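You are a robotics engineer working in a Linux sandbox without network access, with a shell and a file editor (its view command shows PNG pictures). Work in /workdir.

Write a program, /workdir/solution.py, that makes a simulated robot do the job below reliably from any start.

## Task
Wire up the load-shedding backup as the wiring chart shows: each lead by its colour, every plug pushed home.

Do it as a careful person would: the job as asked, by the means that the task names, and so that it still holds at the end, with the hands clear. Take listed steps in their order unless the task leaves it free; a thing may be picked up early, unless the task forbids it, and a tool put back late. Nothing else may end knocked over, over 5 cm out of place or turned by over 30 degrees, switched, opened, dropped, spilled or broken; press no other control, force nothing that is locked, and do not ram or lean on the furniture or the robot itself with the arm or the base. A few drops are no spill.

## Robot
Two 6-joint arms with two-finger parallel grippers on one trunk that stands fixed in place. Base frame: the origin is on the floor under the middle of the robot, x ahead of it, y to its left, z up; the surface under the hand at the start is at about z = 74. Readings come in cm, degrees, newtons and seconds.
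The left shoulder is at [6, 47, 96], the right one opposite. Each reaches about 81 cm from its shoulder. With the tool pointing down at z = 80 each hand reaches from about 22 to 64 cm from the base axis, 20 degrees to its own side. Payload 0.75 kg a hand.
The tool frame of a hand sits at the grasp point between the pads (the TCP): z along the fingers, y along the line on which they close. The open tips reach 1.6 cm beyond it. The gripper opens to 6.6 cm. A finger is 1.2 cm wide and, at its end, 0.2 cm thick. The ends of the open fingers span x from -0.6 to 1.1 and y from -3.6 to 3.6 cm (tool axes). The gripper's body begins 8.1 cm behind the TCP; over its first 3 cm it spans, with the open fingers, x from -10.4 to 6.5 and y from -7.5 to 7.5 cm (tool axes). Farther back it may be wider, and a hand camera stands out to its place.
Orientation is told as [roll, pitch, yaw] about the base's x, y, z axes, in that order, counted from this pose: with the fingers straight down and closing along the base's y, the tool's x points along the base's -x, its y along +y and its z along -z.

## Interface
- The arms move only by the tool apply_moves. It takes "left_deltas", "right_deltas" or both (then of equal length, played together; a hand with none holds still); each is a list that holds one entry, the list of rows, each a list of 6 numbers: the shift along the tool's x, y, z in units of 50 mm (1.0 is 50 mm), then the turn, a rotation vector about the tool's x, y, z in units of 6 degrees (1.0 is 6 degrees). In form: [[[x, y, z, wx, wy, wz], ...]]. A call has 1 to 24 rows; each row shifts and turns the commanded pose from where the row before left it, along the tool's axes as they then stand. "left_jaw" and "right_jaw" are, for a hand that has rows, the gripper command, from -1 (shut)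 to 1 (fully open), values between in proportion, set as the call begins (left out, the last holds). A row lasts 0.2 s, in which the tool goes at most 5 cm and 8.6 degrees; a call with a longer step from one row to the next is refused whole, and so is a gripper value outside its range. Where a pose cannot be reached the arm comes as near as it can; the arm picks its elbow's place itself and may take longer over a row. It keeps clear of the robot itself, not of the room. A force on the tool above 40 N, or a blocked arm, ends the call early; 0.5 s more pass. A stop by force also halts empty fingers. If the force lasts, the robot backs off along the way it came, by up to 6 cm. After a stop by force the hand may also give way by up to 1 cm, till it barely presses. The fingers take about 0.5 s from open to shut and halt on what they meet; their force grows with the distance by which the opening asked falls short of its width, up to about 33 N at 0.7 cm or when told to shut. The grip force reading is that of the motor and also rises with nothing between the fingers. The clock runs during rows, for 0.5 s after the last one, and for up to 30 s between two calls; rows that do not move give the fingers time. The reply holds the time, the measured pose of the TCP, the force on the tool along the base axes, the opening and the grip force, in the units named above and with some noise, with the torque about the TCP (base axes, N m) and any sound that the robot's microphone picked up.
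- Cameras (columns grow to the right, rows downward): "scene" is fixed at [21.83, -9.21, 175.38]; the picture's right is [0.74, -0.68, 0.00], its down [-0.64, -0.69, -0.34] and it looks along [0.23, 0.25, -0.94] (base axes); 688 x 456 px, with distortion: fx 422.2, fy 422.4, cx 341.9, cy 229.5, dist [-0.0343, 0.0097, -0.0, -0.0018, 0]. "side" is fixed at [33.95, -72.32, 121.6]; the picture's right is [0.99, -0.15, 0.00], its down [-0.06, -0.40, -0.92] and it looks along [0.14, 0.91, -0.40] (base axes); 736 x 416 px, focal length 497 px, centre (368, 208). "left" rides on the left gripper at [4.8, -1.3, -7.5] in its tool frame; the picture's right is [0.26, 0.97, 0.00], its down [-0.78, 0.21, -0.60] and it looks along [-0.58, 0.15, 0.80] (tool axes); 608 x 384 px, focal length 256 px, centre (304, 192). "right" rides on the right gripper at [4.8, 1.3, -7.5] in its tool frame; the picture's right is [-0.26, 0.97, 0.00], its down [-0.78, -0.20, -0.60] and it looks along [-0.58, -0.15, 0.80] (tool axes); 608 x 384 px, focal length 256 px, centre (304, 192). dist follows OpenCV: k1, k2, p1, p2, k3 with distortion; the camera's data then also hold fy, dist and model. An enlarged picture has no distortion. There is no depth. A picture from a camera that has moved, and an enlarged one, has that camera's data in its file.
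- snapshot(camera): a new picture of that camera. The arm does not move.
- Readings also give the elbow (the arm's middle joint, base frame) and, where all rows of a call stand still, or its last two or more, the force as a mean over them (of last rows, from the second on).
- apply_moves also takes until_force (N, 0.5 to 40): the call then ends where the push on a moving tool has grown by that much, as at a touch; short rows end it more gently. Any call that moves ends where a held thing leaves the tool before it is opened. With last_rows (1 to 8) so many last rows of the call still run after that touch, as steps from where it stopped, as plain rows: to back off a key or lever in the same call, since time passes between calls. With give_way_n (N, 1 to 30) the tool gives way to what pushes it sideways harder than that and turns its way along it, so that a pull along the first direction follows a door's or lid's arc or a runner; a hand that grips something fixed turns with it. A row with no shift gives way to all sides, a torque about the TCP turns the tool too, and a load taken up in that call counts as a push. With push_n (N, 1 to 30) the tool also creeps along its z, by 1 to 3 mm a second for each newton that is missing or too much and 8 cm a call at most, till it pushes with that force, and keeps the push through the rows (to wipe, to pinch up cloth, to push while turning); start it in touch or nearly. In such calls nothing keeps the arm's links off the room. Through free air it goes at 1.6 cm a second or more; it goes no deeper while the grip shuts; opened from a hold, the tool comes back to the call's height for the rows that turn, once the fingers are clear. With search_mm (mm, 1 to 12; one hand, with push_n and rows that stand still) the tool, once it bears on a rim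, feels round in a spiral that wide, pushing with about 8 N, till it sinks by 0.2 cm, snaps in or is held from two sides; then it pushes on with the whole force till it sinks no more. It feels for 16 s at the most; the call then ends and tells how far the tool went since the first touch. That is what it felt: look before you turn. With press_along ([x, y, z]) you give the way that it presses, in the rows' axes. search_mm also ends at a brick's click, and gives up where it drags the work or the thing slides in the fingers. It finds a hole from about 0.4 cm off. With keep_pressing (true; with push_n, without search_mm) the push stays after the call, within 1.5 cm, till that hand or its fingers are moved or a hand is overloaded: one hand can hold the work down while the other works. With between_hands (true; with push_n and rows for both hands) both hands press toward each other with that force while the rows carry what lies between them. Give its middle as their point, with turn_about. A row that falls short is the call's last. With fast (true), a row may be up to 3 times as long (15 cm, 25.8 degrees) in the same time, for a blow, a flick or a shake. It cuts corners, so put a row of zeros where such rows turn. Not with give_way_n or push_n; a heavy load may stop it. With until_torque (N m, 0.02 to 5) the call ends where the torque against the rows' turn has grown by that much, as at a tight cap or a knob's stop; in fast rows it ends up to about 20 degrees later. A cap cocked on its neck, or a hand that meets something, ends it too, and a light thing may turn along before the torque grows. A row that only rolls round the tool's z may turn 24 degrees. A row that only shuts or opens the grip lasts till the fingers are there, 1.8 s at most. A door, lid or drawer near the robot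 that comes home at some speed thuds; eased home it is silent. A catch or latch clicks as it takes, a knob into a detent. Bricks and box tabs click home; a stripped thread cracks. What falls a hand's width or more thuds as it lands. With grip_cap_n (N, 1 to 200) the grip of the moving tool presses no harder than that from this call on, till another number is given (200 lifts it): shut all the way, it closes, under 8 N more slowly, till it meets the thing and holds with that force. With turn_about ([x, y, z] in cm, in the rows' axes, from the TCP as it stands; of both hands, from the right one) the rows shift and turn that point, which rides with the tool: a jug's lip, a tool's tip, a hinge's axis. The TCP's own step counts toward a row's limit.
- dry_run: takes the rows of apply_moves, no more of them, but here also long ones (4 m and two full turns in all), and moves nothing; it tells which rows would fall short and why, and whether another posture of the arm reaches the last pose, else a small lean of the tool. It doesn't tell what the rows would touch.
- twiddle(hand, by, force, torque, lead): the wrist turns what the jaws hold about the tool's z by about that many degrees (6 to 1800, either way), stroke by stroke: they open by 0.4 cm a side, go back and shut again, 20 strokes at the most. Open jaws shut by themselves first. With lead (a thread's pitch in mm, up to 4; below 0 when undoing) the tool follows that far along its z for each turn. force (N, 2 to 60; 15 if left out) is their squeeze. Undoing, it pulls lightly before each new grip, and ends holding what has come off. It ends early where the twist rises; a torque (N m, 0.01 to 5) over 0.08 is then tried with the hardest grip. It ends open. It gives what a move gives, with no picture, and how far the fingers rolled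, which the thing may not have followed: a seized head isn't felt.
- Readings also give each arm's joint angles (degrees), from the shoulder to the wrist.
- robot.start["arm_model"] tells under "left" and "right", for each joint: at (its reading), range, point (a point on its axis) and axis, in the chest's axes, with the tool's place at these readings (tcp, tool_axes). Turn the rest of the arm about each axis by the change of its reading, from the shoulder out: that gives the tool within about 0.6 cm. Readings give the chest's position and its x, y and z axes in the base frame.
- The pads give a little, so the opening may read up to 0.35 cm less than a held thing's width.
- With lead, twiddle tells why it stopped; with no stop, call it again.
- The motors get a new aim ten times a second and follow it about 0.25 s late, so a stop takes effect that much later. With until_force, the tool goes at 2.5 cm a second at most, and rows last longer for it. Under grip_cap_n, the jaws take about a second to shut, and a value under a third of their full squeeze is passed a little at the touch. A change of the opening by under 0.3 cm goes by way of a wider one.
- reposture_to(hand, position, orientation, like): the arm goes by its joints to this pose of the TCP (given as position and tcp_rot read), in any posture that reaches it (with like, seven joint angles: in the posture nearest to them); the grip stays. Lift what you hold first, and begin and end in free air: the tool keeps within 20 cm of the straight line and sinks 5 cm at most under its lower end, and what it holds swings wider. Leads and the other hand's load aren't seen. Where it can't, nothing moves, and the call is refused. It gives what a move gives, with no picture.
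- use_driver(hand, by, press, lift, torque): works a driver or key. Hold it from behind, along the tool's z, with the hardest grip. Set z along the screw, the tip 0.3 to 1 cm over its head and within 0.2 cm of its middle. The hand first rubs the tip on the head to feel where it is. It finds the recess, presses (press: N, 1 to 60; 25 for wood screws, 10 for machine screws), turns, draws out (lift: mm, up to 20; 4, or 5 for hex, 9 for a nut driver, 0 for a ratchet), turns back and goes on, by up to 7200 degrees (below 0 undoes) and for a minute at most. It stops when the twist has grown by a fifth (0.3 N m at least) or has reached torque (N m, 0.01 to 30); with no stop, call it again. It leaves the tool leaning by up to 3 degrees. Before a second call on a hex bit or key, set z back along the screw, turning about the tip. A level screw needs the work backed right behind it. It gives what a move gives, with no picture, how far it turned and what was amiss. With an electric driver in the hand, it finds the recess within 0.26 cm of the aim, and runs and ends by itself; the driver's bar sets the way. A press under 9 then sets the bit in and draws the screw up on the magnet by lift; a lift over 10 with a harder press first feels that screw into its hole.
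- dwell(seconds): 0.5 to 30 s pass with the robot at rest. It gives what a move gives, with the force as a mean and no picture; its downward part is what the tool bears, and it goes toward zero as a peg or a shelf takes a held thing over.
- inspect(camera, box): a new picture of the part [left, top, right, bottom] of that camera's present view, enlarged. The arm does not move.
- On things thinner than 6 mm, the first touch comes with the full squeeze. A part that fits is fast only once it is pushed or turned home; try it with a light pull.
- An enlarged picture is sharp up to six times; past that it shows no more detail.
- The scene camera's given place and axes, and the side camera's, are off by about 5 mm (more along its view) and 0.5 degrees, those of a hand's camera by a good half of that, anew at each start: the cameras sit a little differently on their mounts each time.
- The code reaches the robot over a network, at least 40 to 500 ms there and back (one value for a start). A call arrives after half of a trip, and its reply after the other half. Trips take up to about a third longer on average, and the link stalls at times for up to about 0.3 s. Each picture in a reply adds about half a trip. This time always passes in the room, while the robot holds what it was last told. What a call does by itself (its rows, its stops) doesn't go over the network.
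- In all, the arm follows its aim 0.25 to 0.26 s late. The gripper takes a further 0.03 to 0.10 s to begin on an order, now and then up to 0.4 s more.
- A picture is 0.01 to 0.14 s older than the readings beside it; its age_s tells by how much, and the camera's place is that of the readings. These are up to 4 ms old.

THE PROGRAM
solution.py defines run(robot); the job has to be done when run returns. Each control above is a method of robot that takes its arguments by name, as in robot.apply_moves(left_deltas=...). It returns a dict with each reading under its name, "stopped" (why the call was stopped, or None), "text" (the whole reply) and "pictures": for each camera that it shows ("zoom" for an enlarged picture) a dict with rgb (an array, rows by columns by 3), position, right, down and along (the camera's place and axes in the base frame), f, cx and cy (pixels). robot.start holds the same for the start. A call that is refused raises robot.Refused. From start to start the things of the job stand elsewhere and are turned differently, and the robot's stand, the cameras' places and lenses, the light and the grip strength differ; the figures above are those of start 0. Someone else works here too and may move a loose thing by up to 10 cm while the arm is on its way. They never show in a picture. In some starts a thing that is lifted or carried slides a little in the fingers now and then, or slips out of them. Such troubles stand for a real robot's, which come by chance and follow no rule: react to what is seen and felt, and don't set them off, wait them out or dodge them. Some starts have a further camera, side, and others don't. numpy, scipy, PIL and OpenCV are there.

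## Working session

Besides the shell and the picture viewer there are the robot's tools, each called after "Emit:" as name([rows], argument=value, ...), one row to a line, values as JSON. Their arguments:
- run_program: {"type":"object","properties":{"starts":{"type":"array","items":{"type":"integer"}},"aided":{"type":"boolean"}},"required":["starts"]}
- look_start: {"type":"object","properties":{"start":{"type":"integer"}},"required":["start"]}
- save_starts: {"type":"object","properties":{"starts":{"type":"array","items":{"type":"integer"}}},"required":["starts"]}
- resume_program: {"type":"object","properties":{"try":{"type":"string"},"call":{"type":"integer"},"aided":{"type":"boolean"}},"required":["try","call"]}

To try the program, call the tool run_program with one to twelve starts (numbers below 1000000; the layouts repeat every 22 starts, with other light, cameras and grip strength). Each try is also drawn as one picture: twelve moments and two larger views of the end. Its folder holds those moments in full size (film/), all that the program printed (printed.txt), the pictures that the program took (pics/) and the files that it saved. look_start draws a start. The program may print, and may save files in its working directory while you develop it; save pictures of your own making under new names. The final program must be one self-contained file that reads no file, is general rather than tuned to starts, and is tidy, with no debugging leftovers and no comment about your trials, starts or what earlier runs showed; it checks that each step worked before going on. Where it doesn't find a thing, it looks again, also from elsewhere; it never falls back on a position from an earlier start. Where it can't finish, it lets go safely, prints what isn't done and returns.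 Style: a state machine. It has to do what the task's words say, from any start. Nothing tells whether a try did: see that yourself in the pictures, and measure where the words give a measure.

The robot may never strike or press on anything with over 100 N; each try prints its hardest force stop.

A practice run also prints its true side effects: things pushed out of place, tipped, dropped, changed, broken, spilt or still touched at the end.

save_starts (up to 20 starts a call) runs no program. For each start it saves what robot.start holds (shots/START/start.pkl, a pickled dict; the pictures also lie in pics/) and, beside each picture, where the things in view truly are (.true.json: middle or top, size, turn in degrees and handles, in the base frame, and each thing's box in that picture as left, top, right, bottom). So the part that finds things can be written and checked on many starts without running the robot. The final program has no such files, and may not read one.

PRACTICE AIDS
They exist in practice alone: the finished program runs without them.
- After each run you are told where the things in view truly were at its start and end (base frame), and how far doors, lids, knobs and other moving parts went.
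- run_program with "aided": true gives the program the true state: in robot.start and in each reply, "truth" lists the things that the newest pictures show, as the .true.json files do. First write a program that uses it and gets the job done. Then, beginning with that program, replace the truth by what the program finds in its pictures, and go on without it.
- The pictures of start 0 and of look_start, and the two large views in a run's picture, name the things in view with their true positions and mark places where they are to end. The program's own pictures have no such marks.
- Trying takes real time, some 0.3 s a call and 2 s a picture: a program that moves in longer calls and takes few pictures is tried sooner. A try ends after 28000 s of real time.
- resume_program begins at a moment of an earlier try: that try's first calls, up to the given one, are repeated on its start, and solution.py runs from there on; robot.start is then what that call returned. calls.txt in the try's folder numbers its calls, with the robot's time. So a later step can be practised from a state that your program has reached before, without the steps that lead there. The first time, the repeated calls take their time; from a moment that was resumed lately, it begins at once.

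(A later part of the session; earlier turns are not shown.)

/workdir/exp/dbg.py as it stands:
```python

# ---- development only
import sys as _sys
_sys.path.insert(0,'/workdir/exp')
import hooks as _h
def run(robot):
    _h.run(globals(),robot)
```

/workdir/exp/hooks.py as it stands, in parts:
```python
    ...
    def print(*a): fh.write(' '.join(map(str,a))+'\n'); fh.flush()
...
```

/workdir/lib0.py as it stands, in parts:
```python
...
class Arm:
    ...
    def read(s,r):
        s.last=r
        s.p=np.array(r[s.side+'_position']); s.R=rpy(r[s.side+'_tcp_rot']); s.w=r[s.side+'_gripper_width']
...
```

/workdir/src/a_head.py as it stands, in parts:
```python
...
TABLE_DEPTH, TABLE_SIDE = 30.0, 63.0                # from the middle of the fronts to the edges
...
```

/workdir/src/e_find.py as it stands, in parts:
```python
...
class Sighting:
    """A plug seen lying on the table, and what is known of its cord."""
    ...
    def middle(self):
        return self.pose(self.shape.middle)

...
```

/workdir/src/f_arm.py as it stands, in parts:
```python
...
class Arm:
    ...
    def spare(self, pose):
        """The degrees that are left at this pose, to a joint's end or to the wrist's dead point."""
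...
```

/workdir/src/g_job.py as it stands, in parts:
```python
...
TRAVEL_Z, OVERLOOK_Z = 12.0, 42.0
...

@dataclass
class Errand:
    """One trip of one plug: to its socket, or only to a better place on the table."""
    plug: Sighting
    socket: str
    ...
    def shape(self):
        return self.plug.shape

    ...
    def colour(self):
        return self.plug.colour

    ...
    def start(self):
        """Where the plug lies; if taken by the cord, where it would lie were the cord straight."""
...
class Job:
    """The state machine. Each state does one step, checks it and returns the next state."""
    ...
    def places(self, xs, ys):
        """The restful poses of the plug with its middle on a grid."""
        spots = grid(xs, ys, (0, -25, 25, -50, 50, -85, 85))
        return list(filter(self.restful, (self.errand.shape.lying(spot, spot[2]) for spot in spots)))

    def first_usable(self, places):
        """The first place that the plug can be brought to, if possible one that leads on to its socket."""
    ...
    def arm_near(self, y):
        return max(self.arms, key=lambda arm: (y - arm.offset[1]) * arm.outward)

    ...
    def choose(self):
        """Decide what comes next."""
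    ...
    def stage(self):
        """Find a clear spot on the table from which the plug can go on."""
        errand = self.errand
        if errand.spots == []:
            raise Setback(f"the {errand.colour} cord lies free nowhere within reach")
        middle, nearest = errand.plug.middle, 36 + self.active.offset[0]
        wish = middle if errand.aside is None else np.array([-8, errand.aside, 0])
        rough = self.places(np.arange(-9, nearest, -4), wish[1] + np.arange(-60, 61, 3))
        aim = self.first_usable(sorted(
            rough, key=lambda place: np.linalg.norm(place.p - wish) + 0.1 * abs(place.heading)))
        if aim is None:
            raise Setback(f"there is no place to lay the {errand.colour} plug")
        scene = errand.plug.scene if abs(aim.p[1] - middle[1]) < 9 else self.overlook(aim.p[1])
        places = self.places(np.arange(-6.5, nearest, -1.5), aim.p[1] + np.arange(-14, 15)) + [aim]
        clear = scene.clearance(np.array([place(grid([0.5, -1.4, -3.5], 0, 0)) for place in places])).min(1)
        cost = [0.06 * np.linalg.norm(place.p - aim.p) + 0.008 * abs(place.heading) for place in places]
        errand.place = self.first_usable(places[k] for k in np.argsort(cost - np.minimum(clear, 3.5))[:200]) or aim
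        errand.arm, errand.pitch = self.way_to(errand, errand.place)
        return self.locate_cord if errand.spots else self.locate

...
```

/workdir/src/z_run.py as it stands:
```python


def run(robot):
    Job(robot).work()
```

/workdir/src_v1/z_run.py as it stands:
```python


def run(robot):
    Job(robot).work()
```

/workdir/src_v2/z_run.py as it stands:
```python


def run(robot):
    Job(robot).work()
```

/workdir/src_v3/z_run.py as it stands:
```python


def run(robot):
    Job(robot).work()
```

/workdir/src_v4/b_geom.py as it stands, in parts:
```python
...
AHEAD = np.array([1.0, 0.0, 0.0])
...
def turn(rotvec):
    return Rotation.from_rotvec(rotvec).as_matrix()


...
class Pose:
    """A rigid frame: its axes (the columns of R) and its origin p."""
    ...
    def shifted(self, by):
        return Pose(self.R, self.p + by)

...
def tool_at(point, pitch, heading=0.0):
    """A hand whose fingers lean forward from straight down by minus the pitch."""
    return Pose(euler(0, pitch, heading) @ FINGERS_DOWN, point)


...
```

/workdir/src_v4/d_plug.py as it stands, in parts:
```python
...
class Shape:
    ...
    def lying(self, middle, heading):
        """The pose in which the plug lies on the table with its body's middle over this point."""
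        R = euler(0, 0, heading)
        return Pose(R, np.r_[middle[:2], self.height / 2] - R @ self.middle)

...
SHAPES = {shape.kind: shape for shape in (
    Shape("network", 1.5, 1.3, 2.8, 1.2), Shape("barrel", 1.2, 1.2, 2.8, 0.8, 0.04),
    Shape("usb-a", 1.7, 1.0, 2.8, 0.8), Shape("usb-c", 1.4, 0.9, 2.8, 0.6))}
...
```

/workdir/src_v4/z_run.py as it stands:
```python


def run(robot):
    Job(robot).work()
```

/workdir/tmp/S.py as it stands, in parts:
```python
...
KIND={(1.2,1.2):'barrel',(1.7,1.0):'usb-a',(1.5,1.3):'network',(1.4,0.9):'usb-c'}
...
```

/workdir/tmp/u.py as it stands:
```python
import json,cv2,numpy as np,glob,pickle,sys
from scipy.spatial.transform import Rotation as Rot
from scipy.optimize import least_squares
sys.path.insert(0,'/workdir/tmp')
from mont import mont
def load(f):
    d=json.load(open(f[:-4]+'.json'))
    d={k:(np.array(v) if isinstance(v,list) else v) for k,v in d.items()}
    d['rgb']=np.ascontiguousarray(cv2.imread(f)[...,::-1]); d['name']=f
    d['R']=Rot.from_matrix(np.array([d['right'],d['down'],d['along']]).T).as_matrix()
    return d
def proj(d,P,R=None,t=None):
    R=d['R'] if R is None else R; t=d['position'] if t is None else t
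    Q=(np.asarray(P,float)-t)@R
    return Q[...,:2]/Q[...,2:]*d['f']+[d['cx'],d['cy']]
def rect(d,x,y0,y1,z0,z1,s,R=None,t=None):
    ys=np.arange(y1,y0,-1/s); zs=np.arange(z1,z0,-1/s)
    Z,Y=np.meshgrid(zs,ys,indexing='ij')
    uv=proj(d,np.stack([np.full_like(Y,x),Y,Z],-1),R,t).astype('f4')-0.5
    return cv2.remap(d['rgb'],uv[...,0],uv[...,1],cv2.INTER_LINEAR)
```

```bash
cd /workdir/tmp && cat > t_plan2.py <<'E'
from S import *
import json
rows=pickle.load(open('/workdir/tmp/rows.pkl','rb'))
class R: pass
class Sc:
    def clearance(s,p): return np.full(p.shape[:-1],5.)
for s in range(22):
    r=R(); r.start=pickle.load(open(f'/workdir/shots/{s}/start.pkl','rb')); j=Job(r); fx,fy=rows[s]
    for a in j.arms: a.offset=np.array([-fx,-fy,-74.])
    T={}
    for f in glob.glob(f'/workdir/shots/{s}/pics/*.true.json'):
        for t in json.load(open(f))['things']:
            if 'plug' in t['name']: T[(t['name'].split()[0],round(t['centre'][1]))]=t
    for (c,_),t in T.items():
        sh=SHAPES[KIND[tuple(sorted(t['size'])[1::-1])]]
        j.loose[c].append(Sighting(c,sh,sh.lying(np.array(t['centre'])+j.active.offset,t['yaw']+90),scene=Sc()))
    j.overlook=lambda y:Sc(); o=[]; t=time.time()
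    for k in range(9):
        st=j.choose(); e=j.errand
        if e.aside is None: break
        st=st()
        if st.__name__!='stage': o.append(st.__name__); break
        st(); o.append('%s %.0f>%.0f:(%.0f,%.0f,%.0f)%s%d'%(e.colour[0],e.plug.middle[1],e.aside,*e.place(e.shape.middle)[:2],e.place.heading,e.arm.side[0],e.pitch))
        e.plug.pose=e.place
    sp=[]
    for y in (60,50,-50,-60):
        arm=j.arm_near(y); aside = np.clip((y - arm.offset[1]) * arm.outward, 11, 38) * arm.outward
        eye = np.array([3 - TABLE_DEPTH, aside + arm.offset[1], OVERLOOK_Z])
        lean = Pose(turn(np.arctan2(y - eye[1], OVERLOOK_Z) * AHEAD), np.zeros(3))
        sp.append(min(arm.spare(h.shifted(eye-h(arm.eye.p))) for p in(6,-12) for h in [lean @ tool_at(np.zeros(3), p, -14 * arm.outward)]))
    print(s,' '.join(o),'%.1fs'%(time.time()-t),np.round(sp))
E
python3 t_plan2.py
```

```text
0 w 19>50:(-9,50,0)l-8 w 10>41:(-9,41,0)l-8 g -19>-41:(-9,-41,0)r-8 g -10>-32:(-9,-32,0)r-24 0.7s [ 10.00  13.00  20.00  16.00]
1 w 23>45:(-9,45,0)l-8 w 14>36:(-9,36,0)l-8 g -17>-49:(-9,-49,0)r-8 g -8>-40:(-9,-40,0)r-8 0.5s [ 16.00  21.00  11.00   7.00]
2 w 30>52:(-9,52,0)l-8 w 21>43:(-9,43,0)l-8 g -21>-49:(-9,-49,-25)r-8 g -11>-40:(-9,-40,0)r-8 0.7s [ 12.00  16.00  16.00  12.00]
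3 w 20>41:(-9,41,0)l-8 w 11>32:(-9,32,0)l-8 g -23>-53:(-9,-53,-25)r-8 g -14>-44:(-9,-44,0)r-16 0.7s [  8.00  12.00  21.00  16.00]
4 w 23>44:(-9,44,0)l-8 w 14>35:(-9,35,0)l-8 g -15>-48:(-9,-48,-25)r-8 g -7>-39:(-9,-39,0)r-8 0.7s [ 12.00  17.00  15.00  11.00]
5 w 20>56:(-9,56,0)l-8 w 11>47:(-9,47,0)l-16 g -16>-52:(-9,-52,0)r-8 g -7>-43:(-9,-43,0)r-8 0.5s [ 16.00  21.00  11.00   8.00]
6 w 23>59:(-9,59,0)l-8 w 14>50:(-9,50,0)l-8 g -8>-53:(-9,-53,-25)r-8 g 1>-44:(-9,-44,0)r-8 0.6s [ 10.00  15.00  17.00  13.00]
7 w 23>47:(-9,47,0)l-8 w 14>38:(-9,38,0)l-8 g -18>-55:(-9,-55,-25)r-8 g -9>-46:(-9,-46,0)r-8 0.6s [ 10.00  14.00  17.00  13.00]
8 w 19>50:(-9,50,0)l-8 w 10>41:(-16,24,25)r-40 w 24>41:(-9,41,0)l-8 g -20>-50:(-9,-50,0)r-8 g -10>-41:(-9,-41,0)r-8 4.3s [ 16.00  21.00  11.00   7.00]
9 w 31>54:(-9,54,0)l-8 w 22>45:(-9,45,0)l-8 g -19>-44:(-9,-44,-25)r-8 g -10>-35:(-9,-35,0)r-8 0.7s [ 13.00  17.00  15.00  11.00]
10 w 21>53:(-9,53,0)l-8 w 12>44:(-9,44,0)l-8 g -16>-51:(-9,-51,0)r-8 g -7>-42:(-9,-42,0)r-8 0.5s [ 15.00  19.00  13.00   9.00]
11 w 21>49:(-9,49,0)l-8 w 12>40:(-9,40,0)l-8 g -9>-51:(-9,-51,-25)r-8 g -1>-42:(-9,-42,0)r-8 0.7s [ 10.00  14.00  17.00  13.00]
12 w 20>51:(-9,51,0)l-8 w 11>42:(-9,42,0)l-8 g -11>-51:(-9,-51,-25)r-8 g -2>-42:(-9,-42,0)r-8 0.7s [ 12.00  16.00  16.00  12.00]
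13 w 32>53:(-9,53,0)l-8 w 21>44:(-9,44,0)l-8 g -21>-53:(-9,-53,0)r-8 g -12>-44:(-9,-44,0)r-8 0.5s [ 14.00  18.00  14.00  10.00]
14 w 21>56:(-9,56,0)l-8 w 13>47:(-8,45,0)l-8 g -17>-50:(-9,-50,25)r-8 g -8>-41:(-9,-41,0)r-8 0.5s [  9.00  14.00  14.00   9.00]
15 w 19>53:(-9,53,0)l-8 w 10>44:(-9,44,0)l-8 g -17>-53:(-9,-53,0)r-8 g -8>-44:(-9,-44,0)r-8 0.5s [ 14.00  19.00  13.00   9.00]
16 w 20>40:(-9,40,0)l-8 w 11>31:(-9,31,0)l-8 g -21>-55:(-9,-58,0)r-8 g -14>-49:(-9,-49,0)r-8 0.5s [ 12.00  17.00  16.00  11.00]
17 w 22>59:(-9,59,0)l-8 w 14>50:(-9,50,0)l-8 g -15>-57:(-9,-57,0)r-8 g -6>-48:(-9,-48,0)r-8 0.5s [ 17.00  21.00  11.00   7.00]
18 w 23>58:(-9,58,0)l-8 w 15>49:(-9,49,0)l-8 g -17>-59:(-9,-59,-25)r-8 g -9>-50:(-9,-50,0)r-8 0.4s [  6.00  10.00  19.00  14.00]
19 w 19>54:(-9,54,0)l-8 w 10>45:(-9,45,0)l-8 g -18>-48:(-9,-48,-25)r-8 g -9>-39:(-9,-39,0)r-8 0.7s [ 12.00  17.00  15.00  11.00]
20 w 17>49:(-9,49,0)l-8 w 9>40:(-9,40,0)l-8 g -18>-51:(-9,-51,-25)r-8 g -10>-42:(-9,-42,0)r-8 0.7s [  8.00  12.00  20.00  15.00]
21 w 32>52:(-9,52,0)l-8 w 24>43:(-9,43,0)l-8 g -18>-53:(-9,-53,-25)r-8 g -9>-44:(-9,-44,0)r-8 0.5s [  5.00   9.00  19.00  14.00]
```

```bash
cd /workdir && python3 - <<'E'
def sub(f,a,b):
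    s=open(f).read(); assert s.count(a)==1,(f,a,s.count(a)); open(f,'w').write(s.replace(a,b))
G='src/g_job.py'
sub(G,'''        wish = middle if errand.aside is None else np.array([-8, errand.aside, 0])
        rough = self.places(np.arange(-9, nearest, -4), wish[1] + np.arange(-60, 61, 3))
        aim = self.first_usable(sorted(
            rough, key=lambda place: np.linalg.norm(place.p - wish) + 0.1 * abs(place.heading)))''','''        wish = errand.shape.lying(middle, 0)
        if errand.aside is not None:
            wish = errand.shape.lying([-8, errand.aside], -8 * np.sign(errand.aside))
        rough = self.places(np.arange(-6.5, nearest, -3), wish.p[1] + np.arange(-60, 61, 3))
        aim = self.first_usable(sorted(rough, key=lambda place: remoteness(place, wish)))''')
sub(G,'''        cost = [0.06 * np.linalg.norm(place.p - aim.p) + 0.008 * abs(place.heading) for place in places]
''','''        cost = [0.06 * remoteness(place, aim) for place in places]
''')
sub(G,'''

@dataclass
class Errand:''','''

def remoteness(place, wish):
    """How far a place on the table is from the one wished for, ten degrees counting as a centimetre."""
    return np.linalg.norm(place.p - wish.p) + 0.1 * abs(place.heading - wish.heading)


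@dataclass
class Errand:''')
E
cd tmp && python3 t_plan2.py | cut -c1-150; cd .. && ./build.sh exp/dbg.py
```

```text
0 w 19>50:(-10,49,0)l-8 w 10>40:(-10,40,0)l-8 g -19>-41:(-10,-41,0)r-8 g -10>-32:(-10,-31,0)r-24 0.9s [ 10.00  13.00  20.00  16.00]
1 w 23>45:(-10,44,0)l-8 w 14>35:(-10,35,0)l-8 g -17>-49:(-10,-49,0)r-8 g -8>-40:(-10,-40,0)r-8 0.6s [ 16.00  21.00  11.00   7.00]
2 w 30>52:(-10,52,0)l-8 w 21>43:(-10,43,0)l-8 g -21>-49:(-6,-49,25)r-8 g -11>-40:(-10,-40,0)r-8 0.6s [ 12.00  16.00  16.00  12.00]
3 w 20>41:(-10,41,0)l-8 w 11>32:(-10,32,0)l-8 g -23>-53:(-6,-53,25)r-8 g -14>-44:(-10,-43,0)r-16 0.7s [  8.00  12.00  21.00  16.00]
4 w 23>44:(-10,44,0)l-8 w 14>35:(-10,35,0)l-8 g -15>-48:(-6,-48,25)r-8 g -7>-39:(-10,-38,0)r-8 0.6s [ 12.00  17.00  15.00  11.00]
5 w 20>56:(-10,56,0)l-8 w 11>47:(-10,47,0)l-16 g -16>-52:(-10,-52,0)r-8 g -7>-43:(-10,-43,0)r-8 0.5s [ 16.00  21.00  11.00   8.00]
6 w 23>59:(-10,59,0)l-8 w 14>50:(-10,50,0)l-8 g -8>-53:(-6,-53,25)r-8 g 1>-44:(-10,-44,0)r-8 0.6s [ 10.00  15.00  17.00  13.00]
7 w 23>47:(-10,47,0)l-8 w 14>38:(-10,38,0)l-8 g -18>-55:(-6,-54,25)r-8 g -9>-45:(-10,-45,0)r-8 0.6s [ 10.00  14.00  17.00  13.00]
8 w 19>50:(-10,50,0)l-8 w 10>41:(-12,25,50)r-40 w 25>41:(-10,40,0)l-8 g -20>-50:(-10,-50,0)r-8 g -10>-41:(-10,-41,0)r-8 3.9s [ 16.00  21.00  11.00   7
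9 w 31>54:(-10,54,0)l-8 w 22>45:(-10,45,0)l-8 g -19>-44:(-6,-44,25)r-8 g -10>-35:(-10,-35,0)r-8 0.6s [ 13.00  17.00  15.00  11.00]
10 w 21>53:(-10,53,0)l-8 w 12>44:(-10,43,0)l-8 g -16>-51:(-10,-51,0)r-8 g -7>-42:(-10,-41,0)r-8 0.6s [ 15.00  19.00  13.00   9.00]
11 w 21>49:(-10,49,0)l-8 w 12>40:(-10,40,0)l-8 g -9>-51:(-6,-51,25)r-8 g -1>-42:(-10,-41,0)r-8 0.6s [ 10.00  14.00  17.00  13.00]
12 w 20>51:(-10,51,0)l-8 w 11>42:(-10,42,0)l-8 g -11>-51:(-6,-51,25)r-8 g -2>-42:(-10,-41,0)r-8 0.7s [ 12.00  16.00  16.00  12.00]
13 w 32>53:(-10,53,0)l-8 w 21>44:(-10,44,0)l-8 g -21>-53:(-10,-53,0)r-8 g -12>-44:(-10,-44,0)r-8 0.6s [ 14.00  18.00  14.00  10.00]
14 w 21>56:(-10,55,0)l-8 w 13>46:(-6,46,0)l-8 g -17>-50:(-6,-50,25)r-8 g -8>-41:(-10,-40,0)r-8 0.4s [  9.00  14.00  14.00   9.00]
15 w 19>53:(-10,53,0)l-8 w 10>44:(-10,44,0)l-8 g -17>-53:(-10,-53,0)r-8 g -8>-44:(-10,-44,0)r-8 0.6s [ 14.00  19.00  13.00   9.00]
16 w 20>40:(-10,39,0)l-8 w 11>30:(-10,30,0)l-8 g -21>-55:(-6,-55,0)r-8 g -14>-46:(-10,-46,0)r-8 0.6s [ 12.00  17.00  16.00  11.00]
17 w 22>59:(-10,59,0)l-8 w 14>50:(-10,50,0)l-8 g -15>-57:(-10,-57,0)r-8 g -6>-48:(-10,-48,0)r-8 0.6s [ 17.00  21.00  11.00   7.00]
18 w 23>58:(-10,58,0)l-8 w 15>49:(-10,49,0)l-8 g -17>-59:(-6,-59,25)r-8 g -9>-50:(-10,-50,0)r-8 0.4s [  6.00  10.00  19.00  14.00]
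19 w 19>54:(-10,54,0)l-8 w 10>45:(-10,44,0)l-8 g -18>-48:(-6,-48,25)r-8 g -9>-39:(-10,-39,0)r-8 0.6s [ 12.00  17.00  15.00  11.00]
20 w 17>49:(-10,48,0)l-8 w 9>39:(-10,39,0)l-8 g -18>-51:(-6,-51,25)r-8 g -10>-42:(-10,-41,0)r-8 0.6s [  8.00  12.00  20.00  15.00]
21 w 32>52:(-10,52,0)l-8 w 24>43:(-10,43,-25)l-8 g -18>-53:(-6,-52,25)r-8 g -9>-43:(-10,-43,0)r-8 0.4s [  5.00   9.00  19.00  14.00]
1814 solution.py
```

```bash
cd /workdir && ls && cat build.sh && wc -l src/*.py
```

```text
__pycache__
build.sh
exp
kin.py
lib0.py
pics
runs
shots
solution.py
src
src_v1
src_v2
src_v3
src_v4
start0
tmp
#!/bin/bash
# build.sh [extra file]
cd /workdir; cat src/[a-y]_*.py ${1:-src/z_run.py} > solution.py; python3 -m py_compile solution.py && wc -l solution.py
  102 src/a_head.py
  121 src/b_geom.py
  167 src/c_panel.py
  189 src/d_plug.py
  227 src/e_find.py
  243 src/f_arm.py
  758 src/g_job.py
    4 src/z_run.py
 1811 total
```

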